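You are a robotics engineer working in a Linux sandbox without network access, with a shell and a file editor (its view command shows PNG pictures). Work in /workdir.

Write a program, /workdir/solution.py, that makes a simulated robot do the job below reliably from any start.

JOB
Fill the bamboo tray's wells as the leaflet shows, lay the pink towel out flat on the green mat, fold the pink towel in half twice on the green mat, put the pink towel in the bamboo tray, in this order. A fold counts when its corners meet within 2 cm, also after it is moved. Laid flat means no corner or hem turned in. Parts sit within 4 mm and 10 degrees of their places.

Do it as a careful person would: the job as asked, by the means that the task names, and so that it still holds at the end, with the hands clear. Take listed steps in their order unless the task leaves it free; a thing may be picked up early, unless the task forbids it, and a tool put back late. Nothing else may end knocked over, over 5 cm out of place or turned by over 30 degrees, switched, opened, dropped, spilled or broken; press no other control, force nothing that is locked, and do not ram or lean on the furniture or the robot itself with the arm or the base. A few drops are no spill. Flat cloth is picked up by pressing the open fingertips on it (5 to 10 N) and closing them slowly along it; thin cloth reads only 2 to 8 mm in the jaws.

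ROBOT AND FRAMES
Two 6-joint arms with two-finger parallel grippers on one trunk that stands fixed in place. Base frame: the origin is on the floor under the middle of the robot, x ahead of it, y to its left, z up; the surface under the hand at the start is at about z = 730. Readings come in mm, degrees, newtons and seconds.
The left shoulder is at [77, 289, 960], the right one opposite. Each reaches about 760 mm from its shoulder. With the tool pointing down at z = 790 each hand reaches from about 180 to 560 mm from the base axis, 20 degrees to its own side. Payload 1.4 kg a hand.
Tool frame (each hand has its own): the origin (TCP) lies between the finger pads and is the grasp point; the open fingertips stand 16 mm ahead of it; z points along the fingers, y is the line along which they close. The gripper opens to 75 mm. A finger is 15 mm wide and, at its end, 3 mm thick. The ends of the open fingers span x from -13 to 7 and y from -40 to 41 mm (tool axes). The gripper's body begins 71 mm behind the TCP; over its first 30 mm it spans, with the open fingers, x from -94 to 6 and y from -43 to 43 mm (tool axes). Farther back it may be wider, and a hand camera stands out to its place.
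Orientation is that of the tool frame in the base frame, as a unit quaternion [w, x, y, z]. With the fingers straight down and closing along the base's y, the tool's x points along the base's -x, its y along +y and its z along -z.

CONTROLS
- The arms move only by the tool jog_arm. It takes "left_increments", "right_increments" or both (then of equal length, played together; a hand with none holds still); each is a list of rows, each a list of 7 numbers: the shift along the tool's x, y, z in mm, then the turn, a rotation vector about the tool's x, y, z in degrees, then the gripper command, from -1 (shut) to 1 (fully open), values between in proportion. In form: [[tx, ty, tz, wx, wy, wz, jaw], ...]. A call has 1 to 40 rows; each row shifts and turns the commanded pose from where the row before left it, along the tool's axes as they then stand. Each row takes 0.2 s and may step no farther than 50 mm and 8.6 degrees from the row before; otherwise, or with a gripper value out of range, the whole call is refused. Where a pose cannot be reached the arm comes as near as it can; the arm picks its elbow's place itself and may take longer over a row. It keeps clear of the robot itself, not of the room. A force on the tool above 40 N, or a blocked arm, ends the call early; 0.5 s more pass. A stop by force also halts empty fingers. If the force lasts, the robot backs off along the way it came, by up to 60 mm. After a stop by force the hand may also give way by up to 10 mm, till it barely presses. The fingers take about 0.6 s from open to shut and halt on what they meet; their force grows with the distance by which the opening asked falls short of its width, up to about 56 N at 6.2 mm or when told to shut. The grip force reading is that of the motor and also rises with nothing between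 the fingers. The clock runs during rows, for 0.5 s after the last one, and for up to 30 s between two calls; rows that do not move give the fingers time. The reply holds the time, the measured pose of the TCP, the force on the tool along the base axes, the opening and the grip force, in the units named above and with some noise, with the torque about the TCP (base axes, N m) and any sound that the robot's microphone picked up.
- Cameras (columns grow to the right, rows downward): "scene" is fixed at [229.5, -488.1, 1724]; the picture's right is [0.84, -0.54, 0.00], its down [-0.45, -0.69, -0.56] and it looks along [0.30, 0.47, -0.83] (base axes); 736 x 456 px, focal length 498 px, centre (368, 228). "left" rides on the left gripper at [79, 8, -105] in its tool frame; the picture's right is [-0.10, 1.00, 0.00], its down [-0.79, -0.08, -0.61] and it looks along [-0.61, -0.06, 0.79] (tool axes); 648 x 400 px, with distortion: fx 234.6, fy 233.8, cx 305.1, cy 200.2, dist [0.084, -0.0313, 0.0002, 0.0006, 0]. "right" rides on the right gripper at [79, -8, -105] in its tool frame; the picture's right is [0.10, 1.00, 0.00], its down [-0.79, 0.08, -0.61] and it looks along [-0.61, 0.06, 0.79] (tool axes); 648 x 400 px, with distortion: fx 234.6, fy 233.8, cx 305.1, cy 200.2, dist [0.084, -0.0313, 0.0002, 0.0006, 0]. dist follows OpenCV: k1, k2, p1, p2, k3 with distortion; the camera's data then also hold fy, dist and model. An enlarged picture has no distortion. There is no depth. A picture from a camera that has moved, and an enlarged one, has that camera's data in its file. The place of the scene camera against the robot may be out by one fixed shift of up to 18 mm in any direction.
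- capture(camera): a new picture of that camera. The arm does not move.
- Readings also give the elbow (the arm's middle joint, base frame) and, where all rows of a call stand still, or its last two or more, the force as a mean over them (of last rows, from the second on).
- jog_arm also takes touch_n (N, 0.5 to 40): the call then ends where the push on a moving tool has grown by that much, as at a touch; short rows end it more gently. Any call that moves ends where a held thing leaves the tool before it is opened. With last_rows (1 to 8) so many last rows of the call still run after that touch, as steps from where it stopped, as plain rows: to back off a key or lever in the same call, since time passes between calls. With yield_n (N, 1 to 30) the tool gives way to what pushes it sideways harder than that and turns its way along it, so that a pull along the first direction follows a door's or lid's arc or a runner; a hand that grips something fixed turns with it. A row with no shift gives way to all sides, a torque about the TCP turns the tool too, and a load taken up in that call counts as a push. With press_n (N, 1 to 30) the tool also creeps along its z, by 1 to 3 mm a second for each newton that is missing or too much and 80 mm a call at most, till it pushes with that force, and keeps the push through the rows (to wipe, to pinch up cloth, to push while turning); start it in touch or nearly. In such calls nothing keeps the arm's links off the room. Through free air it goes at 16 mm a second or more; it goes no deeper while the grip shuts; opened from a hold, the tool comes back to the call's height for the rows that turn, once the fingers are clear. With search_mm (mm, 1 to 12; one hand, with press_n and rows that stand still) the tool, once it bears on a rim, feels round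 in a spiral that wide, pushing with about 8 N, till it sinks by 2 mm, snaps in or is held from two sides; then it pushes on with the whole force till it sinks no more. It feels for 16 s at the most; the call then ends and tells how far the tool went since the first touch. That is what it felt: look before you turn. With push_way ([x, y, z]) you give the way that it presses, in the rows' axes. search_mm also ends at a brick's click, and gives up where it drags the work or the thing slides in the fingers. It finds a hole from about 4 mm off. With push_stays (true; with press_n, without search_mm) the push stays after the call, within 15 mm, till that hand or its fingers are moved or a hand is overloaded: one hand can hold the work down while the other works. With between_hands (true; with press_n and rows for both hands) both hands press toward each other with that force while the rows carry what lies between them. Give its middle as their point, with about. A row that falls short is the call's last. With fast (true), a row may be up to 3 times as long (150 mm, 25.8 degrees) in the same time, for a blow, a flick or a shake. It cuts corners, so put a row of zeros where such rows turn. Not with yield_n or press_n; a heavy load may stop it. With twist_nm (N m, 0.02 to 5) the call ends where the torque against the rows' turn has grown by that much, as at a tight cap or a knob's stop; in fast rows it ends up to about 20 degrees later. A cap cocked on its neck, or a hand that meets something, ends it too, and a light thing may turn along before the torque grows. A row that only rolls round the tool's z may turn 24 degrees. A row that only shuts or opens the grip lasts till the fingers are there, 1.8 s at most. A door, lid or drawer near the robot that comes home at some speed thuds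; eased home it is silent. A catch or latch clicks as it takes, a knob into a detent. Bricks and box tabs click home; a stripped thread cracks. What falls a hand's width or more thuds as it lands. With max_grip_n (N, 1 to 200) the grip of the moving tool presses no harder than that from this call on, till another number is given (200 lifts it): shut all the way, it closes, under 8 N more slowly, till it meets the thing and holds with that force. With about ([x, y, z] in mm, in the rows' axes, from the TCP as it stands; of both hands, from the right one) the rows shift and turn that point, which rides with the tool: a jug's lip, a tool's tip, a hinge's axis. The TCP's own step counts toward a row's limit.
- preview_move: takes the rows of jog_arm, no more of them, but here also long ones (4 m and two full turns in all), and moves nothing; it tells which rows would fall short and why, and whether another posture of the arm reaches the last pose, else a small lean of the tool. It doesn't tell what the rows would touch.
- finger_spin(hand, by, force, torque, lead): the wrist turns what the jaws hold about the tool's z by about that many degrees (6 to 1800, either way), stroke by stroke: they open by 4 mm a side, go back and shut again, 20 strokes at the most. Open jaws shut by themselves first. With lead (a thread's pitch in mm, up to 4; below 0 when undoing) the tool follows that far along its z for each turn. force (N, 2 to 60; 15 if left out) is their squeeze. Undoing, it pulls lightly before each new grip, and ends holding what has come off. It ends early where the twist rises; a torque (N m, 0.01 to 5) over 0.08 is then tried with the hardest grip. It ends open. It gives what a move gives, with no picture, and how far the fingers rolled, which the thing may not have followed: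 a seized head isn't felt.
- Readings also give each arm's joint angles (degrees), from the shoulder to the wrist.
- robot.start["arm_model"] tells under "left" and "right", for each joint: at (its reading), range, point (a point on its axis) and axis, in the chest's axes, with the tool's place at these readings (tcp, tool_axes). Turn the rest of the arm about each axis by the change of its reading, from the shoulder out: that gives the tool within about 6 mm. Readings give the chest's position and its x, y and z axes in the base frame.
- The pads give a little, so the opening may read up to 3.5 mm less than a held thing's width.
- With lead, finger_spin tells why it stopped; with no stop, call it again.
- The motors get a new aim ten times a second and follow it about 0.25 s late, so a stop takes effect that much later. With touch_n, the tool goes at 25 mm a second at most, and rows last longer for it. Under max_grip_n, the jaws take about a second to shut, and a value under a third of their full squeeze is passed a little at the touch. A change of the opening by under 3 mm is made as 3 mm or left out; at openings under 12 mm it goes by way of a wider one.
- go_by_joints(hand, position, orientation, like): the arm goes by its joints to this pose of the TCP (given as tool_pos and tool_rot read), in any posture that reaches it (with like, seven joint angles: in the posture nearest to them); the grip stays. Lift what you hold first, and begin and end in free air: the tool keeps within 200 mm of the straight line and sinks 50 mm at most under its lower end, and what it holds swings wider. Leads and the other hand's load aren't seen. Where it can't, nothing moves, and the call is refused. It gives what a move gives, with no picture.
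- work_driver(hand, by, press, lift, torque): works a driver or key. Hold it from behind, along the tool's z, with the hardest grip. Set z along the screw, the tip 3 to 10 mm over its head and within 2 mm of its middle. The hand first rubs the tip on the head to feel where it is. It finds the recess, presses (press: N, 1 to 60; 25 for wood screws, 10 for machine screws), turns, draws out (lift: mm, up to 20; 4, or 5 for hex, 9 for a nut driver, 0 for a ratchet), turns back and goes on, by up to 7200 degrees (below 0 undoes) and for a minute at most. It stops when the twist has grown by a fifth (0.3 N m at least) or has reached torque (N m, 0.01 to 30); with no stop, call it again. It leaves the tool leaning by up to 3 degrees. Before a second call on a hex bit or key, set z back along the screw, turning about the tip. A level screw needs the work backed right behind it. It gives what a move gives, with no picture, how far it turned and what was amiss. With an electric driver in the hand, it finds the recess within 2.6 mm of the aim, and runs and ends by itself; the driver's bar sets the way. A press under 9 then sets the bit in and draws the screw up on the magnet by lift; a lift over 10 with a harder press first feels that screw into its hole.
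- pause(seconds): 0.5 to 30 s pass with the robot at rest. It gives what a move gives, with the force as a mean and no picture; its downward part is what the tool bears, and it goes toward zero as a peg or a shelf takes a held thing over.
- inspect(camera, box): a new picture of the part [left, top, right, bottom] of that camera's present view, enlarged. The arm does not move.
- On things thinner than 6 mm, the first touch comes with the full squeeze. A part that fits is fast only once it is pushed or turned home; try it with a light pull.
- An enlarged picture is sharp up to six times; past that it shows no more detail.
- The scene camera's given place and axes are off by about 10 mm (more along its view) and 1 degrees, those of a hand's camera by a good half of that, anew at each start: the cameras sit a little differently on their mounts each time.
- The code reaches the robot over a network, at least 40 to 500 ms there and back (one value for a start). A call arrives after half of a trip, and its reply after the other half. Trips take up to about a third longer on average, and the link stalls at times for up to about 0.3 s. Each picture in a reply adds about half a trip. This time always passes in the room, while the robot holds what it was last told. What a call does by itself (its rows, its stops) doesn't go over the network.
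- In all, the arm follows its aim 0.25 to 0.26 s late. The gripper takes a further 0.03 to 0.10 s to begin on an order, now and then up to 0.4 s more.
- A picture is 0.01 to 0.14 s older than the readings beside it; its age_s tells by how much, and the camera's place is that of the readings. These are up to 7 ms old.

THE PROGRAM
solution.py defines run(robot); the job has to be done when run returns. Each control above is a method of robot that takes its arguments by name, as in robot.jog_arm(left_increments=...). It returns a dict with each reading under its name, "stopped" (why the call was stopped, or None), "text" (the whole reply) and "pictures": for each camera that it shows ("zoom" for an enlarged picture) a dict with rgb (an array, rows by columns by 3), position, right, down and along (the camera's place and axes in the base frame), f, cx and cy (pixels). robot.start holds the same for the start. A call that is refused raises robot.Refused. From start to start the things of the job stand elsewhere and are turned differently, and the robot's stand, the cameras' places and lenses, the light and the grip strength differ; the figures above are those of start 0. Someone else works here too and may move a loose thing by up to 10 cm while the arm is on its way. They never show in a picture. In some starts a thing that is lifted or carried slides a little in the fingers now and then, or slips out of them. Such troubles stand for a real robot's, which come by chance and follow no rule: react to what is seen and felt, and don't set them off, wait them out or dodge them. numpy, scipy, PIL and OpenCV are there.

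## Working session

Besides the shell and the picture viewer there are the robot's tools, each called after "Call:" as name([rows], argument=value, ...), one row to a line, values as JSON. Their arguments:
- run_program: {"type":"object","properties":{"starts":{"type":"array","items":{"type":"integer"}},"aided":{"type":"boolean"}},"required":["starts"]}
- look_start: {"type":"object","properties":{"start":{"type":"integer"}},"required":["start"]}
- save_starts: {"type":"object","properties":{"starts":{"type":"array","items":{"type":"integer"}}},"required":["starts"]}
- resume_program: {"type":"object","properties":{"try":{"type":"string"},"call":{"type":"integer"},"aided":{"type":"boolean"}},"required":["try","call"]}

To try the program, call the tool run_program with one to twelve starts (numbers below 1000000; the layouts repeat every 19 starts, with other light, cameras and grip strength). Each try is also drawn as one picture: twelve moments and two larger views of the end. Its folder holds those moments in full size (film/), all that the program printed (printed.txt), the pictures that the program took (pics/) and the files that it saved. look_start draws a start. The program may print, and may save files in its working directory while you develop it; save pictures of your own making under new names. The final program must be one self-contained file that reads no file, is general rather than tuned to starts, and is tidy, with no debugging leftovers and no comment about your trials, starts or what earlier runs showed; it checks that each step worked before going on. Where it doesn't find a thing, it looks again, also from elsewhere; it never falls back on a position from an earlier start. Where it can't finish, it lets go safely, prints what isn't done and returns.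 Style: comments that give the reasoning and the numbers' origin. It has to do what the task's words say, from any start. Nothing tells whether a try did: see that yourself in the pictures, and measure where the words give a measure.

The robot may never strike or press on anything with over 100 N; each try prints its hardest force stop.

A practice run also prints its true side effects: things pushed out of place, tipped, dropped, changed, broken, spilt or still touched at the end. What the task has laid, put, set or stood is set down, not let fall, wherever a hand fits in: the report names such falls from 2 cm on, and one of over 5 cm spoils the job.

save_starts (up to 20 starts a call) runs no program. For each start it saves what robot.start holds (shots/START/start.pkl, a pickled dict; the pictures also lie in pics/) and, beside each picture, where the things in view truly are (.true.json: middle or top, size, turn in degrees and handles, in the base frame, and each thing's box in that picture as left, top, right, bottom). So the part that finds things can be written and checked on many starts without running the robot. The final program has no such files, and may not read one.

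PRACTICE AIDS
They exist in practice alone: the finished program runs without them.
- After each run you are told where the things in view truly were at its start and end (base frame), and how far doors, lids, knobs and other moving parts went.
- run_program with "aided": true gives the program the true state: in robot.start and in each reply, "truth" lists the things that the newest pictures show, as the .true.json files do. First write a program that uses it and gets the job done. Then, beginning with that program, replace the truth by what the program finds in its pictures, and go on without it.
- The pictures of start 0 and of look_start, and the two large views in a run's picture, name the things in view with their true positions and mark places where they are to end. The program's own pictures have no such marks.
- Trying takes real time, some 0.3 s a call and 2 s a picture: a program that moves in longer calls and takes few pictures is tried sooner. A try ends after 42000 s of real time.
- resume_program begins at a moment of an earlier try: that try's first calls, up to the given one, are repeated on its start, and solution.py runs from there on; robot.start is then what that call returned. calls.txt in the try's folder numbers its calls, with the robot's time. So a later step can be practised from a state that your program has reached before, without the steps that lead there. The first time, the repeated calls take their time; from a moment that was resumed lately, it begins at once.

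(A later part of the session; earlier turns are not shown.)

```bash
cd /workdir && cat p6_cloth.py
```

```text
# ---------------------------------------------------------------------------------------------
# Handling cloth. Places here are those of the point between the fingertips.
# ---------------------------------------------------------------------------------------------

TIP = vec(-3, 0, TIP_AHEAD)  # the middle of the fingers' ends, in tool axes
LEANS = sorted(np.arange(-40, 76, 2.5), key=abs)
HOVER = 100.0  # over the mat, and so over the parts in their wells


def tip_pose(point, axes):
    return point - axes @ TIP, axes


def tip_of(rig, hand):
    place, axes = rig.pose(hand)
    return place + axes @ TIP


def within_reach(rig, hand, point, axes):
    """The pose with the fingertips at the point, leaned away from the shoulder or toward it, and
    if need be turned, no more than the arm needs."""
    tight = []
    for swing, angle in itertools.product((0, -15, 15, -30, 30), LEANS):
        pose = tip_pose(point, leaning(turn(Z * swing) @ axes, point - ARM_BASE[hand], angle))
        room = rig.room(hand, *pose)
        if room > 1:
            return pose
        if room > -3:  # the joints' limits and the margins allow for that much
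            tight.append((room - (abs(angle) + abs(swing)) / 25, pose))
    if not tight:
        note("unreachable", hand, point, bearing(-axes[:, 0]))  # DEV
        raise Trouble(f"the towel's way is out of the {hand} arm's reach")
    return max(tight, key=lambda option: option[0])[1]


def carry(rig, paths, speed, **options):
    """Leads fingertips through (point, axes) waypoints. Cloth does not mind how the hand leans,
    so the axes give way wherever the arm could not follow otherwise."""
    keys = {hand: [(tip_of(rig, hand), rig.pose(hand)[1]), *path] for hand, path in paths.items()}
    legs = np.max([[length(b[0] - a[0]) for a, b in zip(path, path[1:])]
                   for path in keys.values()], 0)
    poses = {hand: [within_reach(rig, hand, a + part * (b - a),
                                 a_axes @ turn(part * turn_vector(a_axes.T @ b_axes)))
                    for (a, a_axes), (b, b_axes), leg in zip(path, path[1:], legs)
                    for part in np.linspace(0, 1, 2 + int(leg / 50))[1:]]
             for hand, path in keys.items()}
    return rig.move(poses, speed, **options)


def holds_cloth(rig, *hands):
    """Empty jaws read 0 mm; a single hem in them reads 2 mm."""
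    return all(1 < rig.width[hand] < 20 for hand in hands)


def bring(rig, paths, speed, **options):
    """carry() for hands that hold the towel. True if they arrived and still hold it."""
    return carry(rig, paths, speed, **options) and holds_cloth(rig, *paths)


def raise_cloth(rig, hands, height):
    """Lifts what has just been pinched. Pressing leaves the command a degree or two off the hand,
    which would throw a long call off by a centimetre; this short one brings the two together."""
    return bring(rig, {hand: [(at_height(tip_of(rig, hand), MAT_Z + height), rig.pose(hand)[1])]
                       for hand in hands}, 70)


def let_go(rig, hands, opening=44):
    """Opens slowly and draws the fingers out along their length, so that the pinched ridge can
    unroll behind them; then rises clear."""
    rig.grip({hand: np.linspace(0, opening, 4)[1:].clip(min(rig.width[hand], opening)) for hand in hands})
    back = {hand: tip_of(rig, hand) - 45 * rig.pose(hand)[1][:, 2] + 15 * Z for hand in hands}
    carry(rig, {hand: [(back[hand], rig.pose(hand)[1])] for hand in hands}, 60)
    carry(rig, {hand: [(back[hand] + 75 * Z, rig.pose(hand)[1])] for hand in hands}, 150)


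def tray_gap(rig, points):
    """The least distance of the points from the tray, in plan."""
    return length(np.maximum(abs(from_base(rig.calibration.tray, points)[:, :2]) - TRAY_HALF, 0)).min()


def clear_of_rim(rig, point, axes, opening):
    """Whether fingers that close on the mat at this point stay 8 mm off the tray's rim and rack,
    be it outside or inside. Under the towel, the rim would be gripped along with it."""
    pose = tip_pose(at_height(point, MAT_Z + 3), axes)
    fingers = np.vstack([finger_points(pose, width) for width in (0, opening)])
    fingers = fingers[fingers[:, 2] < RACK_Z + 4]
    u, v, _ = from_base(rig.calibration.tray, fingers).T
    return tray_gap(rig, fingers) > 8 or max(abs(u).max() - TRAY_HALF[0], -v.min() - TRAY_HALF[1],
                                             v.max() - RACK_FROM_V) < -16


Pinch = collections.namedtuple("Pinch", "cost hand point axes")


def plan_pinch(rig, hand, point, heading, leeway=0, pitch=0, lean=0 * Z):
    """The tool axes nearest to this heading and pitch with which the hand can pinch at the point;
    the cost is how many degrees off they are, and infinite if there are none. Both fingertips
    must bear, so the hand is only rolled by what `lean` (degrees along a way) asks for."""
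    options = [(abs(swing) * 0.6 + abs(tilt - pitch), swing, tilt)
               for swing in range(-leeway, leeway + 1, 10) for tilt in range(-30, 41, 5)]
    for cost, swing, tilt in sorted(options):
        axes = leaning(attitude(heading + swing, tilt), lean, length(lean))
        if (all(rig.room(hand, *tip_pose(at_height(point, MAT_Z + up), axes)) > 1 for up in (3, HOVER))
                and clear_of_rim(rig, point, axes, 54)):
            return Pinch(cost, hand, at_height(point, MAT_Z), axes)
    return Pinch(math.inf, hand, point, None)


def pinch(rig, cloth, plan, opening, force, radius, aim=lambda picture, point: (point, 0)):
    """Looks from close by whether the towel still lies as it did within `radius` of the planned
    point, presses the open fingertips on it and closes them slowly along it. `aim` may take a
    better point, and a turn of the hand, from that picture. True if the jaws then hold cloth."""
    _, hand, point, axes = plan
    rig.travel({hand: tip_pose(point + HOVER * Z, axes)}, {hand: FULL_OPENING}, rest=2)
    picture = rig.look(hand)
    shift = cloth.shift_seen(picture, point, radius)
    if shift is None:
        return False
    point, swing = aim(picture, point + shift)
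    if rig.room(hand, *tip_pose(point + 5 * Z, turn(Z * swing) @ axes)) > -1:
        axes = turn(Z * swing) @ axes
    if not clear_of_rim(rig, point, axes, opening):
        note("RIM")  # DEV
        return False
    # A finger's end reaches 10 mm to either side of its middle, so pitch makes one edge lower.
    above = tip_pose(point + (18 + 10 * abs(axes[2, 0]) + opening / 2 * abs(axes[2, 1])) * Z, axes)
    rig.move({hand: [above]}, 120, {hand: opening})
    rig.settle({hand: above}, within=1.5, tries=2)
    dev_pinch(rig, hand, "above", point)  # DEV
    for _ in range(4):  # friction can slow the creep, so it goes on till the hand sinks no more
        before = tip_of(rig, hand)[2]
        press_down(rig, hand, force, [opening] * 8)
        if tip_of(rig, hand)[2] > before - 1.5 or tip_of(rig, hand)[2] < MAT_Z + 2:
            break
    dev_pinch(rig, hand, "pressed", point)  # DEV
    # The ridge collapsing between the fingers can pass for a thing lost, which ends the call.
    openings = np.linspace(opening, 0, 9)[1:]
    while len(openings) and not press_down(rig, hand, force, openings):
        openings = openings[1:][openings[1:] < rig.width[hand] - 2]
    dev_pinch(rig, hand, "shut", point)  # DEV
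    return holds_cloth(rig, hand)


def release(rig):
    """Ends a move that has not gone as planned: whatever is still held is lowered to the mat, well
    within reach and clear of the tray, and the hands let go and rise clear."""
    def way_down(hand):
        here = tip_of(rig, hand)
        spots = [at_height(here + vec(x, y, 0), MAT_Z + 40) for x in range(0, -250, -25) for y in range(0, 400, 25)]
        spot = min(spots, key=lambda spot: length(spot - here) + 10 * (
            max(0, 70 - tray_gap(rig, [spot])) + max(0, length((spot - ARM_BASE[hand])[:2]) - 540) + max(0, 270 - spot[0])))
        return [(point, attitude(bearing(-rig.pose(hand)[1][:, 0]))) for point in (at_height(spot, here[2]), spot)]

    holding = [hand for hand in HANDS if holds_cloth(rig, hand)]
    if any(tip_of(rig, hand)[2] > MAT_Z + 45 for hand in holding):
        carry(rig, {hand: way_down(hand) for hand in holding}, 100)
    low = [hand for hand in HANDS if rig.width[hand] < 20 or tip_of(rig, hand)[2] < MAT_Z + 80]
    if low:
        let_go(rig, low)


# ---------------------------------------------------------------------------------------------
# Laying the towel out. The work frame has its origin under the middle of the flat towel's near
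# hem, and the mat's axes.
# ---------------------------------------------------------------------------------------------

def footprint(work):
    return to_base(work, [(u, v, MAT_Z) for u in np.linspace(0, TOWEL_SHORT, 7)
                          for v in np.linspace(-TOWEL_LONG / 2, TOWEL_LONG / 2, 7)])


def work_frame(rig):
    """The near hem lies 25 mm inside the mat, and no nearer than x = 258, where a hand's camera
    would meet the robot's beam. With the middle at y = 145 the left hand reaches the towel's right
    end to fold it and the right hand its middle to take it away; the tray may force it leftward."""
    mat = rig.calibration.mat
    u, v, _ = from_base(mat, (258, 145, 0))
    for v in np.arange(min(v, MAT_HALF[1] - 235), MAT_HALF[1] - 225, 5):
        work = to_base(mat, (max(u, 25 - MAT_HALF[0]), v, 0)) + mat[2] * Z
        if tray_gap(rig, footprint(work)) > 45:
            break
    return work


def plan_tip(rig, hand, tip, outward):
    """A heap's tip is pinched across its bisector, with the hand facing `outward` or the heap; in
    the latter case it is pitched forward, to keep the fingers' sloping backs off the heap."""
    return plan_pinch(rig, hand, tip.point + 22 * tip.inward,
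                      bearing(tip.inward) + 180 * outward, 80, 0 if outward else 20)


def pinch_tip(rig, cloth, tip, plan, openings):
    """A tip that slips from between the fingers is tried again with a wider bite, farther in."""
    return any(pinch(rig, cloth, plan._replace(point=plan.point + max(0, opening / 2 - 20) * tip.inward),
                     opening, 8, 60) for opening in openings)


def plan_hem_end(rig, hand, cloth, tip, way, outward, insets):
    """The end of a hem that runs that way from the tip is pinched with the jaws closing along the
    hem; squeezed on the bias, the weave would shear instead of rising. Gives the pinch and which of
    the `insets` from the corner it has: the first, unless the tray or the leaflet is in the way."""
    way = max([unit(way), *tip.sides], key=lambda side: side @ unit(way) + 0.06 * (side @ unit(way) < 0.9999))
    inside, options = np.cross(way, Z) * SIDE[hand] * (1 if outward else -1), []
    for inset in insets:
        near = cloth.outline[length(cloth.outline - tip.point) < inset + 43] - tip.point
        a = (near @ way).min() + inset
        b = min((near @ inside)[abs(near @ way - a) < 15], default=0)
        # Pitched forward, a fingertip bears on its rear edge, 10 mm behind its middle.
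        plan = plan_pinch(rig, hand, tip.point + a * way + (b + (8 if outward else 18)) * inside,
                          bearing(inside) + 180 * outward, 30, 15)
        options.append((plan._replace(cost=plan.cost + inset - insets[0]), inset))
    return min(options, key=lambda option: option[0].cost)


def tow_goal(rig, hand, start, work, side, inset=40):
    """Where a corner is towed to: along the near hem's place to the left (side 1) or the right,
    by 340 mm if the mat, the tray and the arm's reach allow."""
    goals = to_base(work, [(max(inset, 293 - work[0]), side * v, MAT_Z) for v in range(100, 340, 10)])
    for goal, farther in zip(goals, goals[1:]):
        if (length(goal - start) > 340 or tray_gap(rig, [farther]) < 70
                or abs(from_base(rig.calibration.mat, farther)[1]) > MAT_HALF[1] - 30
                or length((farther - ARM_BASE[hand])[:2]) > 500):
            break
    return goal


def tow(rig, hand, goal, work):
    """Draws a held corner low over the mat and leaves it at the goal. That pulls the heap out and
    straightens the hem from this corner to the next."""
    start, side = tip_of(rig, hand), np.sign(from_base(work, goal)[1])
    axes = attitude(work[2] - side * (90 if side == SIDE[hand] else 35), 15)
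    # Bowing toward the robot, the way draws the heap's far end into reach.
    bend = vec(goal[0], (start[1] + goal[1]) / 2, MAT_Z + 70)
    if bring(rig, {hand: [(bend, axes), (goal + 45 * Z - 25 * side * Y, axes), (goal + 12 * Z, axes)]},
             130, rest=1):
        let_go(rig, [hand], 36)


def hang_and_lay(rig, hand, over, drop, tail, goal, heading):
    """Lifts the towel by way of the point `over` till it hangs free, `drop` mm long, above `tail`,
    and lays it down from there to the goal. Its end grazes the mat at first, and so trails instead
    of curling under."""
    def way(*stages):
        return [(tail + part * (goal - tail) + z * Z, attitude(heading)) for part, z in stages]

    halfway = over, attitude((bearing(-rig.pose(hand)[1][:, 0]) + heading) / 2)
    if (raise_cloth(rig, [hand], 60)
            and bring(rig, {hand: [halfway, *way((0, drop + 40))]}, 150, rest=4)
            and dev_span(rig, "hung")  # DEV
            and bring(rig, {hand: way((0, drop + 5), (0.27, 0.85 * drop), (0.66, 0.41 * drop), (0.9, 50), (1, 16))},
                      130, rest=1)):
        let_go(rig, [hand], 40)


def spread(rig, work, outward, insets):
    """Lifts the towel by the held ends of a long hem and lays it down with the same face up,
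    dragging it a little so that it comes to lie smooth. The hem that is held ends as the far one
    if the hands face `outward`."""
    def way(*stages):
        # The hem is taut at this span: besides the inset, each pair of jaws takes up 8 mm of it.
        return {hand: [(to_base(work, (min(TOWEL_SHORT + 25, limit) - u if outward else u,
                                       SIDE[hand] * (TOWEL_LONG / 2 - 8 - inset), MAT_Z + z)),
                        attitude(work[2], 15, SIDE[hand] * roll)) for u, z, roll in stages]
                for hand, inset in zip(HANDS, insets)}

    # The hanging hem is to touch down 50 mm beyond its place, but 20 mm short of the leaflet.
    limit = TOWEL_SHORT + 50
    if rig.leaflet is not None:
        foot = from_base(work, to_base(rig.leaflet, [(0, v, 0) for v in np.linspace(-1, 1, 29) * LEAFLET_HALF]))
        limit = min([limit] + [u - 20 for u, v, _ in foot if abs(v) < TOWEL_LONG / 2 + 10])
    far = TOWEL_SHORT + 50 if outward else max(TOWEL_SHORT, limit)
    note("SPREAD", outward, limit, insets)  # DEV
    if (raise_cloth(rig, HANDS, 50)
            and bring(rig, way((170, TOWEL_SHORT + 35, 0), (far, TOWEL_SHORT + 20, 0)), 130, rest=2)
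            and dev_span(rig, "hang")  # DEV
            and bring(rig, way((far - 5, 262, 0), (far - 70, 232, 0), (105, 115, 0), (45, 42, 12), (15, 16, 18)),
                      130, rest=1)):
< truncated lines 280-415 >
... reach that way.
    plans = [min((plan_pinch(rig, hand, end - 14 * SIDE[hand] * sheet.along, bearing(-SIDE[hand] * sheet.along), leeway)
                  for leeway in (0, 10, 20)), key=lambda plan: plan.cost == math.inf)
             for hand, end in zip(HANDS, sheet.corners.mean(1)[::-1])]
    if max(plan.cost for plan in plans) == math.inf:
        return False
    rig.travel({"right": rest_pose("right")})
    if all(pinch(rig, cloth, plan, 50, 8, 260, middle) for plan in plans):
        span = length((tip_of(rig, "left") - tip_of(rig, "right"))[:2])

        def way(*stages):
            return {hand: [(to_base(work, (u, SIDE[hand] * span / 2, MAT_Z + z)),
                            leaning(attitude(work[2] - 90 * SIDE[hand]), -toward(work[2]), lean))
                           for u, z, lean in stages] for hand in HANDS}

        # The hems graze the mat at first, so that they trail instead of curling under. The top
        # layer is on the inside of the bend at the jaws and gains 9 mm there; leaning lessens that.
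        if (raise_cloth(rig, HANDS, 40) and raise_cloth(rig, HANDS, 160)
                and bring(rig, way((-22, 153, 30)), 110, rest=3)
                and dev_hang(rig)  # DEV
                and bring(rig, way((-7, 132, 30), (64, 102, 30), (106, 61, 30), (132, 37, 30), (150, 17, 32)), 110, rest=1)):
            dev_f1(rig, "down")  # DEV
            let_go(rig, HANDS, 40)
    return True


# The pinch for the second fold: its distance from the strip's end and from its open side, and the
# opening. The outer fingertip just bears on the hems. Ten millimetres farther in, the flap beyond
# the jaws would be too heavy to unroll when it is let go.
FLAP_INSET, FLAP_SIDE, FLAP_OPENING = 32, 54, 54


def fold_across(rig, cloth, strip):
    """The second fold. The left hand pinches a ridge across both layers at the strip's right end
    and turns that end over onto the left one. False if it cannot reach."""
    def inside(corner, hem, inset):
        return corner + FLAP_SIDE * hem + inset * np.cross(Z, hem)

    def aim(picture, point):
        corner, hem = corner_seen(picture, mat, strip.corners[0, 0] + point - plan.point, -strip.along, hems[0])
        note("AIM", (inside(corner, hem, FLAP_INSET) - point) @ np.stack([strip.along, strip.across]).T, wrap(bearing(hem) - bearing(hems[0])))  # DEV
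        return inside(corner, hem, FLAP_INSET), wrap(bearing(hem) - bearing(hems[0]))

    # The strip is a little bowed, so each end is reckoned from its own hem.
    mat, hems = rig.calibration.mat, unit(strip.corners[:, 1] - strip.corners[:, 0])
    plan = plan_pinch(rig, "left", inside(strip.corners[0, 0], hems[0], FLAP_INSET), bearing(hems[0]))
    if plan.cost == math.inf:
        return False
    rig.travel({"right": rest_pose("right")})
    if not pinch(rig, cloth, plan, FLAP_OPENING, 10, 200, aim):
        return True
    start, axes = at_height(tip_of(rig, "left"), MAT_Z), rig.pose("left")[1]

    def way(corner, hem, *stages):
        """Let go, the ridge and the flap beyond it unroll by their length less what has slipped
        under the fingertips. The farther the hand leans over, the less the two layers part in doing
        so; 55 degrees is all that the gripper's body allows at the table."""
        goal = inside(corner, hem, 15 - FLAP_INSET - FLAP_OPENING / 2) - 3 * hem
        return [(start + part * (goal - start) + z * Z, leaning(attitude(bearing(heading)), np.cross(heading, Z), lean))
                for part, z, lean in stages for heading in [(1 - part) * -axes[:, 0] + part * hem]]

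    # Two layers read 6 mm or more in the jaws, and one 4 mm; then the end is put back.
    if not (bring(rig, {"left": [(start + 12 * strip.along + 35 * Z, axes)]}, 70) and rig.width["left"] > 5):
        note("BACK", rig.width["left"])  # DEV
        carry(rig, {"left": [(start - 5 * strip.along + 15 * Z, axes)]}, 90)
        return True
    # The pinch drags the strip by about 15 mm, so its left end is measured when the hand is nearly there.
    corner = strip.corners[1, 0] + start - plan.point - 15 * strip.along
    if bring(rig, {"left": way(corner, hems[1], (0.2, 88, 16), (0.45, 110, 38), (0.75, 82, 55),
                               (0.9, 52, 55), (0.99, 36, 55))}, 100, rest=2):
        guess = corner  # DEV
        corner, hem = corner_seen(rig.look("left"), mat, corner, strip.along, hems[1])
        dev_end(rig, strip, guess, corner, wrap(bearing(hem) - bearing(hems[1])))  # DEV
        down, = way(corner, hem, (1, 23, 55))
        if bring(rig, {"left": [down]}, 40, rest=1):
            rig.settle({"left": within_reach(rig, "left", *down)}, 2, 2)
            note("W", rig.width["left"], tip_of(rig, "left") - down[0])  # DEV
            let_go(rig, ["left"])
            dev_look(rig, "unrolled", strip.along)  # DEV
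    return True


def unfold(rig, cloth, packet, work):
    """Undoes both folds as far as one hand can, be the packet on the mat or in the tray. It takes
    the top layer alone by its hem, lifts it till the towel hangs, and lays it down leftward. That
    leaves a long hem on top. False if neither hand can."""
    # Both fingertips bear on the top layer even if it is 2 cm short.
    point = packet.corners[1, 0] + 70 * packet.across - 40 * packet.along
    plan = min((plan_pinch(rig, hand, point, bearing(packet.across) + half, 20)
                for hand in HANDS for half in (0, 180) if not near_other(hand, point)),
               key=lambda plan: plan.cost + 25 * (plan.hand == "right") + 25 * (
                   plan.cost < math.inf and plan.axes[:, 0] @ packet.across > 0))
    if plan.cost == math.inf:
        return False
    hand = plan.hand
    rig.travel({other(hand): rest_pose(other(hand))})
    for opening in (30, 35, 28, 42):
        if pinch(rig, cloth, plan._replace(point=at_height(point, cloth.z)), opening, 7, 200) and rig.width[hand] < 5.5:
            break
        release(rig)
    else:
        return False
    # The towel hangs 365 mm from the jaws; from the tray it is first lifted clear of the parts.
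    # The right hand reaches to y = 270.
    note("UNDO w", rig.width[hand], hand)  # DEV
    over = packet.corners[0].mean(0) + (200 if tray_gap(rig, [point]) else 450) * Z
    tail, goal = to_base(work, [(90, -190, MAT_Z), (90, 175, MAT_Z)] if hand == "left"
                         else [(240, -185, MAT_Z), (50, min(125, 270 - work[1]), MAT_Z)])
    hang_and_lay(rig, hand, over, 365, tail, goal, bearing(goal - tail) - 90)
    return True


# The packet is pinched this far off its middle, toward the side with the four corners; any farther
# from the jaws, the lowest of them would droop and be turned under when it is laid down.
OFF_MIDDLE = 13


def plan_packet(rig, hems, along):
    """The packet is taken by its four hems, which keeps its corners together; by its crease it
    would fan open. One fingertip bears on top of it and the other, by a lean of 12 degrees, on the
    mat 5 mm before the hems. Gives the pinch, and the headings of the packet, hems first, as it
    lies and as it is to lie in the tray; they count on from each other the way the wrist can turn."""
    point, tray, options = hems - 32 * along + OFF_MIDDLE * np.cross(Z, along), rig.calibration.tray, []
    for side, end in itertools.product((90, -90), (90, -90)):
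        plans, headings = [], []
        for at, angle in ((point, bearing(along)), (to_base(tray, (0, -26, 0)), tray[2] + end)):
            plans.append(plan_pinch(rig, "right", at, angle + side, lean=-12 * toward(angle)))
            radial = bearing(at - ARM_BASE["right"])
            headings.append(radial + wrap(angle + side - radial) - side)
        # The crease, which is let down first, had better hang at the end away from the parts.
        options.append((plans[0].cost + min(plans[1].cost, 60) / 2 + 20 * (end < 0), plans[0], side, *headings))
    return min(options, key=lambda option: option[0])[1:]


def slide_packet(rig, packet, work):
    """The left hand presses its open fingertips on the packet and slides it within the right hand's
    reach, turning it till its hems face that arm. Cloth clings to cloth more than to the mat, so the
    layers move as one, except that the top one gives way toward the crease. So the packet never
    goes crease first: it goes sideways from the table's edge, turns, and only then goes right."""
    turned = wrap(-135 - bearing(packet.along))
    for y in range(130, 300, 15):
        way = vec(work[0] + 150, y, MAT_Z) - packet.middle
        stages = [(packet.middle + way * (ramp(part, 0, 0.4), ramp(part, 0.4, 1), 0), part * turned)
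                  for part in np.linspace(0, 1, 6)]
        if tray_gap(rig, np.vstack([circle(place, 130, 16)[:, 0] for place, _ in stages])) > 5:
            break

    def poses(heading, z):
        return [tip_pose(place + z * Z, attitude(heading + angle)) for place, angle in stages]

    heading = max(range(-180, 180, 15), key=lambda h: min(rig.room("left", *pose) for pose in poses(h, 15)))
    rig.travel({"left": poses(heading, HOVER)[0], "right": rest_pose("right")}, {"left": FULL_OPENING})
    rig.move({"left": poses(heading, 4 * LAYER + 10)[:1]}, 120)
    press_down(rig, "left", 3, [FULL_OPENING] * 8)
    note("SLIDE", stages[-1], heading, tip_of(rig, "left"))  # DEV
    rig.move({"left": poses(heading, tip_of(rig, "left")[2] - MAT_Z)[1:]}, 130, press_n=3)
    note("SLID", tip_of(rig, "left"), rig.reply["left_ft_force"])  # DEV
    rig.shift({"left": 90 * Z}, 120)
    return stages[-1][0], turn(Z * turned) @ packet.along


def carry_packet(rig, cloth, packet, plan, side, first, last):
    """Lifts the packet till it hangs clear of the parts, and lays it into the tray crease first."""
    def stage(crease, heading, ahead, z):
        """Hanging, the packet swings its crease under the jaws and a little beyond."""
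        aside = OFF_MIDDLE * (1.3 * ahead / 155 - 0.3)
        return (at_height(crease + ahead * toward(heading) + aside * toward(heading + 90), MAT_Z + z),
                leaning(attitude(heading + side), -toward(heading), 12))

    # Four layers in a ridge read 11 to 13 mm; with less, the lowest has been left behind.
    rig.travel({"left": rest_pose("left")})
    dev_quad("before", packet.along)  # DEV
    if not (pinch(rig, cloth, plan, 74, 8, 200) and rig.width["right"] > 9 and raise_cloth(rig, ["right"], 35)):
        return packet.middle, packet.along
    # The middle of the tray's floor is at v = -26. The fingertips end 155 mm from the crease.
    goal = to_base(rig.calibration.tray, (0, -26, MAT_Z))
    start, end = packet.corners[0].mean(0), goal - 106 * toward(last)
    way = [stage(start, first, 140, 90), stage(start, first, 90, 155), stage(start, first, 50, 215)]
    way += [stage(start + part * (end - start), first + part * (last - first), 50 * (1 - part), 240)
            for part in (0.2, 0.4, 0.6, 0.8, 1)]
    if (bring(rig, {"right": way}, 130, rest=3)
            and bring(rig, {"right": [stage(end, last, ahead, z) for ahead, z in
                                      ((10, 175), (40, 140), (85, 105), (133, 60), (155, 27))]}, 100, rest=1)):
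        note("W", rig.width["right"])  # DEV
        let_go(rig, ["right"], 54)
        dev_look(rig, "free", toward(last), "right")  # DEV
    return goal, toward(last)


def in_tray(rig, cloth):
    u, v, _ = from_base(rig.calibration.tray, cloth.outline).T
    note("INTRAY", u.min(), u.max(), v.min(), v.max())  # DEV
    return max(abs(u).max() - TRAY_HALF[0], -v.min() - TRAY_HALF[1], v.max() - RACK_FROM_V - 10) < 20


def put_away(rig, cloth, packet, work):
    """Takes the packet into the tray, or else within reach of the hand that can. Gives where its
    middle is then, and the way from its crease to its hems."""
    plan, *headings = plan_packet(rig, packet.corners[1].mean(0), packet.along)
    note("PUT", plan.cost, *headings)  # DEV
    if plan.cost > 20:
        return slide_packet(rig, packet, work)
    return carry_packet(rig, cloth, packet, plan, *headings)


MOST_APART = 19  # the job's 2 cm, less what the measure may be out
MOST_MOVES = 60
MOST_MOVES = 24  # DEV


def fold_towel(rig, expected):
    """Lays the towel out, folds it twice and puts it in the tray; gives how far apart its corners
    are there. It is looked at after every move, and its outline tells whether to go on, to try that
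    move again, or to undo the folds and begin anew."""
    # Bounds of the long and the short sides and of a corner's gap after each step. A fold that is
    # 2 cm off makes the outline 1 cm larger. The loose ones tell a poor fold from a heap.
    shapes = (((390, 430), (258, 290), 13), ((385, 430), (122, 158), 18), ((185, 240), (122, 175), 30))
    loose_packet = (160, 270), (100, 200), 50
    done, folds, way = 0, 0, Y  # steps that have worked; folds made, well or poorly
    spreader = Spreader(rig)
    for hand in HANDS:  # told only to shut, the jaws often halt on the ridge with a fifth of that
        rig.grip({hand: FULL_OPENING}, max_grip_n=50)
    for moves_left in range(MOST_MOVES, 0, -1):
        cloth = see_towel(rig, expected, 2**folds)
        sheet, work = Sheet(cloth, way), work_frame(rig)
        dev_sheet(rig, done, cloth, sheet)  # DEV
        hurry = moves_left < 10  # starting anew takes up to ten moves
        hurry = hurry and MOST_MOVES > 20  # DEV
        if done == 3:
            view_tray(rig)
        if done == 3 and tray_gap(rig, [sheet.middle]) == 0:
            apart = corners_apart(rig, sheet, TRAY_FLOOR_Z)
            if in_tray(rig, cloth) and (apart < MOST_APART or hurry):
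                return apart
            done = 0
        elif (done < 3 and sheet.measures(*shapes[done])
              and (done < 2 or hurry or corners_apart(rig, sheet, MAT_Z) < MOST_APART)):
            if done == 0: note("FLAT")  # DEV
            done, spreader = done + 1, Spreader(rig)
        elif done and not sheet.measures(*shapes[done - 1]):
            done = 0
        expected, way = footprint(work), Y
        try:
            if done == 3:
                middle, way = put_away(rig, cloth, sheet, work)
                expected = circle(middle, 130, 12)[:, 0]
            elif done == 2 and fold_across(rig, cloth, sheet):
                folds, expected = 2, circle(sheet.middle + 100 * sheet.along, 130, 12)[:, 0]
            elif done == 1 and fold_along(rig, cloth, sheet, work):
                folds, expected = 1, expected[:28] + 25 * toward(work[2])
            elif folds and sheet.measures(*loose_packet) and unfold(rig, cloth, sheet, work):
                done, folds, expected = 0, 1, expected[:28]
            else:
                spreader.move(cloth, work, folds == 1)
                done = folds = 0
        except Trouble as trouble:
            print(f"A move was broken off ({trouble}); the next look shows what has come of it.")
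            note("TROUBLE", trouble)  # DEV
        release(rig)
    raise Trouble("the towel does not come to lie as it should")
```

```bash
cd /workdir && sed -n 276,420p p6_cloth.py
```

```text
            and bring(rig, way((170, TOWEL_SHORT + 35, 0), (far, TOWEL_SHORT + 20, 0)), 130, rest=2)
            and dev_span(rig, "hang")  # DEV
            and bring(rig, way((far - 5, 262, 0), (far - 70, 232, 0), (105, 115, 0), (45, 42, 12), (15, 16, 18)),
                      130, rest=1)):
        return let_go(rig, HANDS, 40)
    # If one corner has slipped out up in the air, the other is brought to the middle, off the tray.
    for hand in HANDS:
        if holds_cloth(rig, hand) and not holds_cloth(rig, other(hand)) and tip_of(rig, hand)[2] > MAT_Z + 30:
            note("SLIPPED", other(hand))  # DEV
            rig.grip({other(hand): FULL_OPENING})
            rig.travel({other(hand): rest_pose(other(hand))})
            carry(rig, {hand: [(to_base(work, (130, 0, MAT_Z + 300)), attitude(work[2]))]}, 130)


class Spreader:
    """Works toward a flat towel, a move at a time."""

    def __init__(self, rig):
        self.rig = rig
        self.missed = []  # where pinches have come up empty
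        self.best = 0.0  # the most of the towel's area that has lain open since it last hung
        self.idle = 0  # how many moves in a row have not added to that
        self.outward = None  # the side from which it was last spread
        self.towed = False

    def move(self, cloth, work, doubled):
        """Both hands spread the towel if they can take the ends of a long hem. If they cannot, or
        if that leads nowhere, it is shaken out; a heap is towed, but only once, as more would just
        crumple it. `doubled` tells that the far side is known to be a crease."""
        share = cloth.area / (TOWEL_LONG * TOWEL_SHORT)
        self.idle = 0 if share > self.best + 0.05 else self.idle + 1
        self.best = max(self.best, share)
        if self.idle >= (5 if share > 0.8 else 2) or not self._spread(cloth, work, share > 0.8, doubled):
            self.best, self.outward = 0.0, None
            if (share < 0.34 and not self.towed) or not self._shake(cloth, work):
                self._tow(cloth, work)

    def _doubt(self, *tips):
        return 25 * sum(length(tip.point - point) < 30 for tip in tips for point in self.missed)

    def _spread(self, cloth, work, nearly_flat, doubled):
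        rig, hems, options = self.rig, long_hems(cloth), []
        for score, *tips in hems[:4]:
            way = tips[0].point - tips[1].point
            if score > max(-75, hems[0][0] - 70 - 60 * doubled) and length(way) > 320 and abs(bearing(way) - 90) < 70:
                outward = np.cross(way, cloth.outline.mean(0) - tips[1].point)[2] > 0
                # An edge that has just been held in vain had a doubled corner in the jaws, unless it
                # is a crease. Some way from such a corner the layers have parted.
                again = outward == self.outward and not nearly_flat
                plans, insets = zip(*[plan_hem_end(rig, hand, cloth, tip, -SIDE[hand] * way, outward,
                                                   (27, 50, 75, 100)[3 * (again and tip.square < 0.5):])
                                      for hand, tip in zip(HANDS, tips)])
                note("PAIR", score, *[tip.point for tip in tips], outward, [p.cost for p in plans], insets)  # DEV
                cost = sum(plan.cost for plan in plans)
                # Laid outward, the towel comes to lie flat twice as often. But where a side has
                # brought no gain, it may be a crease and not a hem.
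                if cost < 140:
                    options.append((cost / 2 - score + self._doubt(*tips) + (150 if doubled else -20) * outward
                                    + 100 * (self.idle % 2 and outward == self.outward), tips, plans, outward, insets))
        if not options:
            return False
        _, tips, plans, outward, insets = min(options, key=lambda option: option[0])
        rig.travel({"right": rest_pose("right")})
        for tip, plan in zip(tips, plans):
            # The narrowest bite that holds is the likeliest to hold one layer only.
            if not any(pinch(rig, cloth, plan, opening, 8, 70) for opening in (34, 44, 54)):
                self.missed.append(tip.point)
                return True
        self.outward, self.missed = outward, []
        spread(rig, work, outward, insets)
        return True

    def _shake(self, cloth, work):
        """Hung by any point, the towel falls open, and laid down it trails a true corner. Hung by
        that, it often shows a long hem. A corner is sharp and sticks far out. False if the left hand
        can reach none."""
        rig, middle = self.rig, cloth.outline.mean(0)
        options = [(tip.blunt + self._doubt(tip) - 0.3 * length(tip.point - middle) - 0.1 * tip.point[1]
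                    + plan.cost / 2, tip, plan, outward)
                   for tip in cloth.tips() for outward in (False, True)
                   for plan in [plan_tip(rig, "left", tip, outward)]]
        cost, tip, plan, outward = min(options, key=lambda option: option[0], default=[math.inf] * 4)
        if cost == math.inf:
            return False
        # From the mat's left end it is laid to the right, by its diagonal's length if that leaves
        # the corner well clear of the tray.
        left = min(330, MAT_HALF[1] - 30 - from_base(rig.calibration.mat, at_height(work, 0))[1])
        goals = to_base(work, [(45, left - v, MAT_Z) for v in range(470, 300, -10)])
        goal = next((goal for goal in goals if tray_gap(rig, [goal]) > 90), goals[-1])
        tail = to_base(work, (130 + min(100, 2 * length(goal - goals[0])), left, MAT_Z))
        note("SHAKE", plan.point, outward, goal, tail)  # DEV
        rig.travel({"right": rest_pose("right")})
        if pinch_tip(rig, cloth, tip, plan, (32, 40, 56)):
            self.missed = []
            hang_and_lay(rig, "left", (plan.point + tail) / 2 + 290 * Z, 480, tail, goal, work[2])
        else:
            self.missed.append(tip.point)
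        return True

    def _tow(self, cloth, work):
        """A heap is pulled out by a sharp tip on the robot's side, which need not cross the rest.
        The tip should go a long way, and straight away from the heap."""
        rig, middle, options = self.rig, cloth.outline.mean(0), []
        # Where the mat lies far off, the tip goes nearer its edge, to keep the heap's far end in reach.
        inset = np.clip(170 - from_base(work, middle)[0], min(40, 340 - work[0]), 120)
        for tip, (hand, side) in itertools.product(cloth.tips(), (("right", -1), ("left", -1), ("left", 1))):
            goal = tow_goal(rig, hand, tip.point, work, side, inset)
            cost = (3 * (tip.blunt + tip.angle) + 10 * (tip.point[0] + self._doubt(tip))
                    + max(0, 340 - length(goal - tip.point))**2 / 300 + 25 * (hand == "left") + 25 * (side > 0)
                    - 70 * unit(goal - tip.point) @ unit(tip.point - middle))
            if not near_other(hand, tip.point):
                options += [(cost + plan.cost / 2, tip, plan, goal)
                            for plan in (plan_tip(rig, hand, tip, outward) for outward in (False, True))]
        cost, tip, plan, goal = min(options, key=lambda option: option[0], default=[math.inf] * 4)
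        if cost == math.inf:
            raise Trouble("no hand can reach a corner of the towel")
        note("TOW", plan.hand, plan.point, goal, bearing(-plan.axes[:, 0]))  # DEV
        rig.travel({other(plan.hand): rest_pose(other(plan.hand))})
        if pinch_tip(rig, cloth, tip, plan, (40, 56)) and raise_cloth(rig, [plan.hand], 40):
            self.towed = True
            tow(rig, plan.hand, goal, work)
        else:
            self.missed.append(tip.point)


# ---------------------------------------------------------------------------------------------
# Folding it and putting it away
# ---------------------------------------------------------------------------------------------

def fold_along(rig, cloth, sheet, work):
    """The first fold. Each hand pinches the middle of a short hem; lifted, the halves hang side by
    side, and they are laid down away from the robot. False if the hands cannot reach the hems."""
    def middle(picture, point):
        """An error here counts twice in the fold, so the hem is measured again from close by."""
        ends = [hem_seen(picture, rig.calibration.mat, point, side * sheet.across, 8) for side in (1, -1)]
        note("HEM", [end and (end[0] - point) @ sheet.across for end in ends])  # DEV
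        whole = all(ends) and abs(length(ends[0][0] - ends[1][0]) - TOWEL_SHORT) < 16
        return (ends[0][0] + ends[1][0]) / 2 if whole else point, 0

    # A hand stands square to its hem unless it cannot reach that way.
    plans = [min((plan_pinch(rig, hand, end - 14 * SIDE[hand] * sheet.along, bearing(-SIDE[hand] * sheet.along), leeway)
                  for leeway in (0, 10, 20)), key=lambda plan: plan.cost == math.inf)
             for hand, end in zip(HANDS, sheet.corners.mean(1)[::-1])]
    if max(plan.cost for plan in plans) == math.inf:
        return False
```

```bash
cd /workdir && cat p5_towel.py; cat p9_run.py; cat exp_fold.py
```

```text
# ---------------------------------------------------------------------------------------------
# Seeing the towel
# ---------------------------------------------------------------------------------------------

TOWEL_LONG, TOWEL_SHORT = 418.0, 276.0  # measured on the towel lying flat
LAYER = 6.0  # what each layer adds to the folded towel's height

Tip = collections.namedtuple("Tip", "index point inward angle blunt sides square")


def glares(rgb):
    return (rgb[..., 0] > 240) & (rgb[..., 2] >= rgb[..., 1])


def shows_towel(rgb):
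    return (is_pink(rgb) > 0.3) | glares(rgb)


def sort_cloth(picture, points, mat):
    """Masks of the points that show the towel's pink, bare ground, glare on the mat (which only
    the towel is bright enough for), and anything at all."""
    view = picture.colours(points) * ~behind_beam(points, picture.place)[..., None]
    u, v, _ = from_base(mat, points).transpose(2, 0, 1)
    glare = glares(view) & (in_box(u, v, MAT_HALF[0] - 15, MAT_HALF[1] - 15) > 0)
    pale = ndimage.binary_erosion((is_pale(view) > 0.7) & (is_pink(view) < 0.1) & ~glare,
                                  iterations=2)  # blurred edges are pale too, but thin
    bare = (is_mat(view) > 0.6) | (is_wood(view) > 0.8) | pale
    return np.array([is_pink(view) > 0.3, bare, glare, view.max(-1) > 8])


def hem_seen(picture, mat, point, outward, spread):
    """Where a picture from close by shows the towel to end `outward` of a point on it, and which
    way is truly outward there. A line is fitted to its edge over `spread` mm to either side; where
    that edge is hidden, the result is None."""
    sideways, aside, steps = np.cross(Z, outward), np.linspace(-spread, spread, 15), np.arange(0, 170, 0.5)
    points = at_height(point, MAT_Z + LAYER - 1) + aside[:, None, None] * sideways + steps[:, None] * outward
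    pink, bare, glare, seen = sort_cloth(picture, points, mat)
    cloth, beyond = (ndimage.binary_opening(mask, np.ones((1, 5))) for mask in (pink | glare, bare))
    ends = (steps * (cloth & (beyond.cumsum(1) == 0))).max(1)
    # What follows the edge may be too shadowed to tell, but it must not be the hand itself.
    clear = (ends > 0) & (seen & (abs(steps - ends[:, None] - 6) < 3)).any(1)
    if clear.sum() < 8:
        return None
    slope, distance = stats.theilslopes(ends[clear], aside[clear], method="joint")[:2]
    return point + distance * outward, unit(outward - slope * sideways)


def corner_seen(picture, mat, corner, outward, hem):
    """Measures a corner that is known to about a centimetre. Its hem runs the way `hem` and faces
    `outward`. Gives the corner and that way anew, or as they were if an edge is hidden."""
    end = hem_seen(picture, mat, corner - 20 * outward + 45 * hem, outward, 32)
    side = hem_seen(picture, mat, corner - 20 * outward + 28 * hem, -hem, 8)
    if end is None or side is None or end[1] @ outward < 0.95:
        return corner, hem
    hem = unit(hem - (hem @ end[1]) * end[1])
    return end[0] + (side[0] - end[0]) @ hem * hem, hem


def evenly(line, step):
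    """A closed line, smoothed a little and with its points `step` apart."""
    line = ndimage.gaussian_filter1d(line, 1.0, axis=0, mode="wrap")
    line = np.vstack([line, line[:1]])
    along = np.r_[0, np.cumsum(length(np.diff(line, axis=0)))]
    return np.stack([np.interp(np.arange(0, along[-1], step), along, k) for k in line.T], 1)


class Cloth:
    """The towel's footprint at the height z: what some picture shows pink and none shows bare,
    so that several views carve away what a heap's height adds to each."""

    def __init__(self, pictures, mat, z):
        plan = Plan(mat[:2] - (350, 490), mat[:2] + (350, 490), 2)
        points = plan.points(z)
        pink, bare, glare, seen = np.any([sort_cloth(p, points, mat) for p in pictures], 0)
        labels, count = ndimage.label(ndimage.binary_opening((pink | glare) & ~bare, np.ones((3, 3))))
        self.area, self.z, self.mat = 0.0, z, mat.copy()
        if not count:
            return
        mask = labels == 1 + np.argmax(ndimage.sum(pink, labels, range(1, count + 1)))
        mask = ndimage.binary_fill_holes(ndimage.binary_closing(mask, np.ones((3, 3))))
        contour = max(cv2.findContours(np.uint8(mask), cv2.RETR_EXTERNAL, cv2.CHAIN_APPROX_NONE)[0],
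                      key=len)[:, 0]
        self.area = mask.sum() * plan.cell**2
        self.whole = (ndimage.binary_dilation(mask, iterations=3) & ~mask & ~seen).sum() < 12
        self.outline = evenly(points[contour[:, 1], contour[:, 0]], 2.0)

    def tips(self):
        """Where the outline comes to a point, judged over 30 mm to either side. `blunt` is the
        angle over 10 mm: about 110 degrees for a true corner, and more for a rounded fold."""
        line = self.outline
        before, after, *close = (unit(np.roll(line, k, 0) - line) for k in (15, -15, 5, -5))
        inward = unit(before + after)
        angle, blunt = (np.degrees(np.arccos(np.clip((a * b).sum(1), -1, 1)))
                        for a, b in ((before, after), close))
        blunt = ndimage.minimum_filter1d(blunt, 5, mode="wrap")
        winding = np.cross(line, np.roll(line, -1, 0))[:, 2].sum()
        angle[np.cross(after, before)[:, 2] * winding < 0] = 180  # a notch is no tip
        sharpest = (angle == ndimage.minimum_filter1d(angle, 21, mode="wrap")) & (angle < 140)
        tips = []
        for k in np.flatnonzero(sharpest):
            # A corner that lies out has two straight hems, 80 mm long at least, at a right angle.
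            hems = [line.take(k + way * np.arange(5, 41), 0, mode="wrap") for way in (-1, 1)]
            sides = [unit(hem[-1] - hem[0]) for hem in hems]
            bow = max(abs(np.cross(hem - hem[0], side)[:, 2]).max() for hem, side in zip(hems, sides))
            square = ramp(abs(sides[0] @ sides[1]), 0.4, 0.15) * ramp(bow, 8, 3)
            tips.append(Tip(k, line[k], inward[k], angle[k], blunt[k], sides, square))
        return tips

    def shift_seen(self, picture, point, radius, expected=0 * Z):
        """How far off a picture from close by shows the outline around a point to be, the nearest
        parts counting most; None if no shift within 25 mm of the expected one makes it fit."""
        plan, most = Plan(point[:2] - radius, point[:2] + radius + 0.5, 1), 25
        pink, bare, _, _ = sort_cloth(picture, plan.points(self.z), self.mat)
        votes = (1.0 * pink - bare) / (1 + (2.5 * length(plan.xy - point[:2]) / radius) ** 4)
        inside = np.full(np.array(votes.shape) + 2 * most, -1, np.float32)
        cv2.fillPoly(inside, [np.int32(((self.outline + expected)[:, :2] - plan.low + most)[:, ::-1].round())], 1)
        misfit = (abs(votes).sum() - cv2.matchTemplate(inside, np.float32(votes), cv2.TM_CCORR)) / 2
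        shifts = most - np.indices(misfit.shape).transpose(1, 2, 0)
        best = np.unravel_index(np.argmin(misfit + min(4, radius / 20) * length(shifts)), misfit.shape)
        note("shift", shifts[best], misfit[best] / radius, abs(votes).sum() / radius**2)  # DEV
        fits = misfit[best] < 14 * radius and abs(shifts[best]).max() < most
        return vec(*shifts[best], 0) + expected if fits else None


class Sheet:
    """The four sides that fit a Cloth's outline best; dragging bows a hem by a centimetre, so
    long sides are parabolas. `along` is the direction of the longer two that is nearest to a given
    way; `across` points to the right of it. corners[a][b] is at the end -along (a = 0) or +along
    (a = 1), and on the side -across or +across."""

    def __init__(self, cloth, way):
        _, (first, second), angle = cv2.minAreaRect(np.float32(cloth.outline[:, :2]))
        along = toward(angle + 90 * (second > first))
        along *= 1 if along @ way > 0 else -1
        axes = np.stack([along, np.cross(along, Z)])
        local = cloth.outline @ axes.T
        low, high = local.min(0), local.max(0)
        local, half = (local - (low + high) / 2), (high - low) / 2
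        nearest = np.argmin(half - abs(local), 1)
        sides, self.waviness = {}, 0.0
        for k, side in itertools.product((0, 1), (0, 1)):
            some = local[(nearest == k) & ((local[:, k] > 0) == side) & (abs(local[:, 1 - k]) < half[1 - k] - 20)]
            sides[k, side] = np.poly1d(np.polyfit(some[:, 1 - k], some[:, k], 1 + (half[1 - k] > 120))
                                       if len(some) > 10 else 0)
            self.waviness = max([self.waviness, *abs(sides[k, side](some[:, 1 - k]) - some[:, k])])
        self.corners = np.zeros((2, 2, 3))
        for a, b in itertools.product((0, 1), (0, 1)):
            meet = vec(0, 0)
            for k in (0, 1) * 3:
                meet[k] = np.clip(sides[k, (a, b)[k]](meet[1 - k]), -half[k] - 30, half[k] + 30)
            self.corners[a, b] = ((low + high) / 2 + meet) @ axes + MAT_Z * Z
        self.middle = self.corners.mean((0, 1))
        self.lengths = length(self.corners[1] - self.corners[0])
        self.widths = length(self.corners[:, 1] - self.corners[:, 0])
        self.along = unit((self.corners[1] - self.corners[0]).sum(0))
        self.across = np.cross(self.along, Z)
        # A corner that is turned in leaves a gap between the outline and where its sides meet.
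        self.gaps = length((cloth.outline[:, None, None] - self.corners)[..., :2]).min(0)

    def measures(self, lengths, widths, gap):
        """Whether both long and both short sides lie within these bounds and no corner is missing."""
        return (all(lengths[0] < side < lengths[1] for side in self.lengths)
                and all(widths[0] < side < widths[1] for side in self.widths)
                and max(self.gaps.max(), self.waviness) < gap)


def long_hems(cloth):
    """Pairs of tips, the left one first, by how likely they are the ends of a long hem: about as
    far apart as that hem is long, with the outline running straight from one to the other, and
    best of all square corners whose sides point at each other. A likely pair scores over -50."""
    def likelihood(pair):
        way = pair[0].point - pair[1].point
        first, last = sorted(tip.index for tip in pair)
        aside = np.roll(abs(np.cross(cloth.outline - pair[0].point, unit(way))[:, 2]), -first)
        bow = min(aside[:last - first].max(), aside[last - first:].max())
        score = -max(0.7 * (TOWEL_LONG - 10 - length(way)), 2.5 * (length(way) - TOWEL_LONG - 10), 0)
        score -= 1.5 * max(bow - 20, 0)
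        for tip in pair:
            aligned = max(abs(side @ unit(way)) for side in tip.sides)
            score += 40 * tip.square * ramp(aligned, 0.85, 0.97) - max(tip.angle - 100, 0) / 2
        return score

    pairs = itertools.combinations(sorted(cloth.tips(), key=lambda tip: -tip.point[1]), 2)
    return sorted(((likelihood(pair), *pair) for pair in pairs), key=lambda entry: -entry[0])


def see_towel(rig, expected, layers=1):
    """Looks at the towel where it is expected, from at least two sides and until all of its
    outline has been seen. If it is not there, the whole mat is searched."""
    mat, pictures = rig.calibration.mat, []
    thirds = [to_base(mat, [(u - 60, v + dv, MAT_Z) for u in (-200, 0, 150) for dv in (-150, 150)])
              for v in (250, -250, 0)]
    for _ in range(7):
        pictures.append(look_over(rig, expected, pictures))
        cloth = Cloth(pictures, rig.calibration.mat, MAT_Z + min(layers * LAYER - 1, 16))
        if cloth.area > 0.08 * TOWEL_LONG * TOWEL_SHORT:
            expected = cloth.outline[::15]
            if cloth.whole and len(pictures) >= 2 + (layers == 1 and cloth.area < 0.4 * TOWEL_LONG * TOWEL_SHORT):
                keep("cloth", pictures[-1], outline=cloth.outline, tips=[tuple(t)[1:] for t in cloth.tips()], area=cloth.area)  # DEV
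                return cloth
        elif thirds:
            expected = thirds.pop(0)
    raise Trouble("the towel cannot be seen whole")


def find_top_corner(picture, points, cell):
    """The corner of a packet's top layer, among a grid of points whose rows and columns run out
    toward its two hemmed sides. It is the innermost point from which a sharp edge runs back along
    both for 16 mm. None if there is none."""
    rgb = picture.colours(points)
    light = np.log(rgb[..., 1] + 10)  # glare leaves green unsaturated the longest
    cloth = (shows_towel(cv2.GaussianBlur(rgb, (0, 0), 1))
             & ndimage.binary_erosion(rgb.max(-1) > 1, iterations=8, border_value=1))
    if not cloth.any():
        return None
    arms, back = [], np.arange(round(16 / cell))
    for image, inside in ((light, cloth), (light.T, cloth.T)):
        # A shadow's edge is as steep blurred as it is unblurred, and so drops out of the difference.
        step = np.subtract(*(ndimage.gaussian_filter(image, (blur, 3), (1, 0)) for blur in (1.2, 3)))
        # A point votes fully where its step is three standard deviations of the weave's mottle.
        votes = np.clip(step / (4.5 * np.median(abs(step[inside])) + 1e-6), -1, 1) * np.roll(inside, 4, 0)
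        lines = np.zeros((17, 2 * len(back) + 1, 2 * len(back) + 1))
        for line, slope in zip(lines, np.linspace(-0.3, 0.3, len(lines))):
            line[len(back) + np.int32(np.round(slope * back)), len(back) - back] = 1 / len(back)
        arms.append(np.max([abs(cv2.filter2D(votes, -1, line, borderType=cv2.BORDER_CONSTANT))
                            for line in lines], 0))
    found = np.minimum(arms[0], arms[1].T) > 0.8
    if not found.any():
        return None
    innermost = points[found][np.argmin(np.add(*np.nonzero(found)))]
    return points[found][length(points[found] - innermost) < 4.5].mean(0)


def corners_apart(rig, packet, floor):
    """How far apart the corners of the towel are that lies folded twice on this floor, to about
    1.5 mm. The top layer goes the longest way round the folds, so its corner is the innermost; the
    others are where the outline comes to a point. Seen from a little outside, the hems stand out."""
    outward = unit(packet.along - packet.across)
    middle = at_height(packet.corners[1, 0] - 8 * outward, floor + 4 * LAYER)
    out, aside = np.mgrid[-56:28:0.4, -56:28:0.4]
    points = middle + out[..., None] * packet.along - aside[..., None] * packet.across
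    for away, up in ((30, 220), (50, 190), (0, 250), (75, 215)):
        whole = look_from(rig, middle + away * outward + up * Z, middle - 10 * outward)
        if whole is None:
            continue
        picture = rig.close_up(whole, points[::len(points) - 1, ::len(points) - 1].reshape(4, 3), 3)
        _KEPT[-1].update(tag="zT", along=packet.along, floor=floor, corner=middle)  # DEV
        top = find_top_corner(picture, points, 0.4)
        if top is None:
            continue
        # The layers that stick out lie about two layers lower.
        beside, beyond = np.mgrid[-34:34:0.4, -25:50:0.25]
        rays = top - 2 * LAYER * Z + beside[..., None] * np.cross(outward, Z) + beyond[..., None] * outward
        cloth = ndimage.binary_opening(shows_towel(cv2.GaussianBlur(picture.colours(rays), (0, 0), 1.5)),
                                       np.ones((3, 3)))
        labels = ndimage.label(cloth)[0]
        ends = ((labels == labels[len(labels) // 2, 40]) * np.arange(labels.shape[1])).max(1)
        tips = signal.find_peaks(0.25 * ends, prominence=1)[0]
        corners = np.vstack([top, rays[tips, ends[tips]]])[:, :2]
        note("GAP", length(corners[:, None] - corners).max(), "true", dev_true_gap(), away, whole.hand)  # DEV
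        return length(corners[:, None] - corners).max()
    return math.inf


# ---------------------------------------------------------------------------------------------
# The job
# ---------------------------------------------------------------------------------------------

def run(robot):
    rig = Rig(robot)
    rig = make_rig(robot)  # DEV
    left_to_do = "the wells are not all filled, and the towel is not folded and in the tray"
    try:
        pictures = survey(rig)
        heap = Cloth(pictures, rig.calibration.mat, MAT_Z + LAYER)
        fill_wells(rig)
        left_to_do = "the towel is not folded and in the tray"
        rig.standing = [(0, WELL_V, 100, 20)]
        apart = fold_towel(rig, heap.outline[::15] if heap.area
                           else circle(at_height(heap.mat, MAT_Z), 200, 12)[:, 0])
        print("The job is done." if apart <= 20 else
              f"Not done: the towel is in the tray, but its corners are {apart:.0f} mm apart.")
    except (Trouble, robot.Refused) as trouble:
        note(_tb.format_exc())  # DEV
        print(f"Not done: {left_to_do} ({trouble}).")
    try:
        release(rig)
        rig.travel({hand: rest_pose(hand) for hand in HANDS}, {hand: FULL_OPENING for hand in HANDS})
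    except (Trouble, robot.Refused) as trouble:
        print(f"The hands could not be brought to rest ({trouble}).")
MOST_MOVES=14
_fa=fold_across
def fold_across(rig,cloth,strip):
    global FLAP_SIDE,FLAP_INSET
    FLAP_SIDE=_R.choice([49,55]); FLAP_INSET=32; note('VAR',FLAP_SIDE,FLAP_INSET); return _fa(rig,cloth,strip)
_ca=corners_apart
def corners_apart(rig,packet,floor):
    _ca(rig,packet,floor); return 30
_un=unfold
def run(robot):
    rig=make_rig(robot); pictures=survey(rig); heap=Cloth(pictures,rig.calibration.mat,MAT_Z+LAYER); old(rig)
    global see_towel,unfold
    n=[0]; st=see_towel
    def see(*a):
        n[0]+=1; return st(*a)
    def un(*a):
        if n[0]>MOST_MOVES-5: raise SystemError('enough')
        return _un(*a)
    see_towel=see; unfold=un
    try: fold_towel(rig,heap.outline[::15])
    except (Trouble,SystemError) as e: note('END',e)
```

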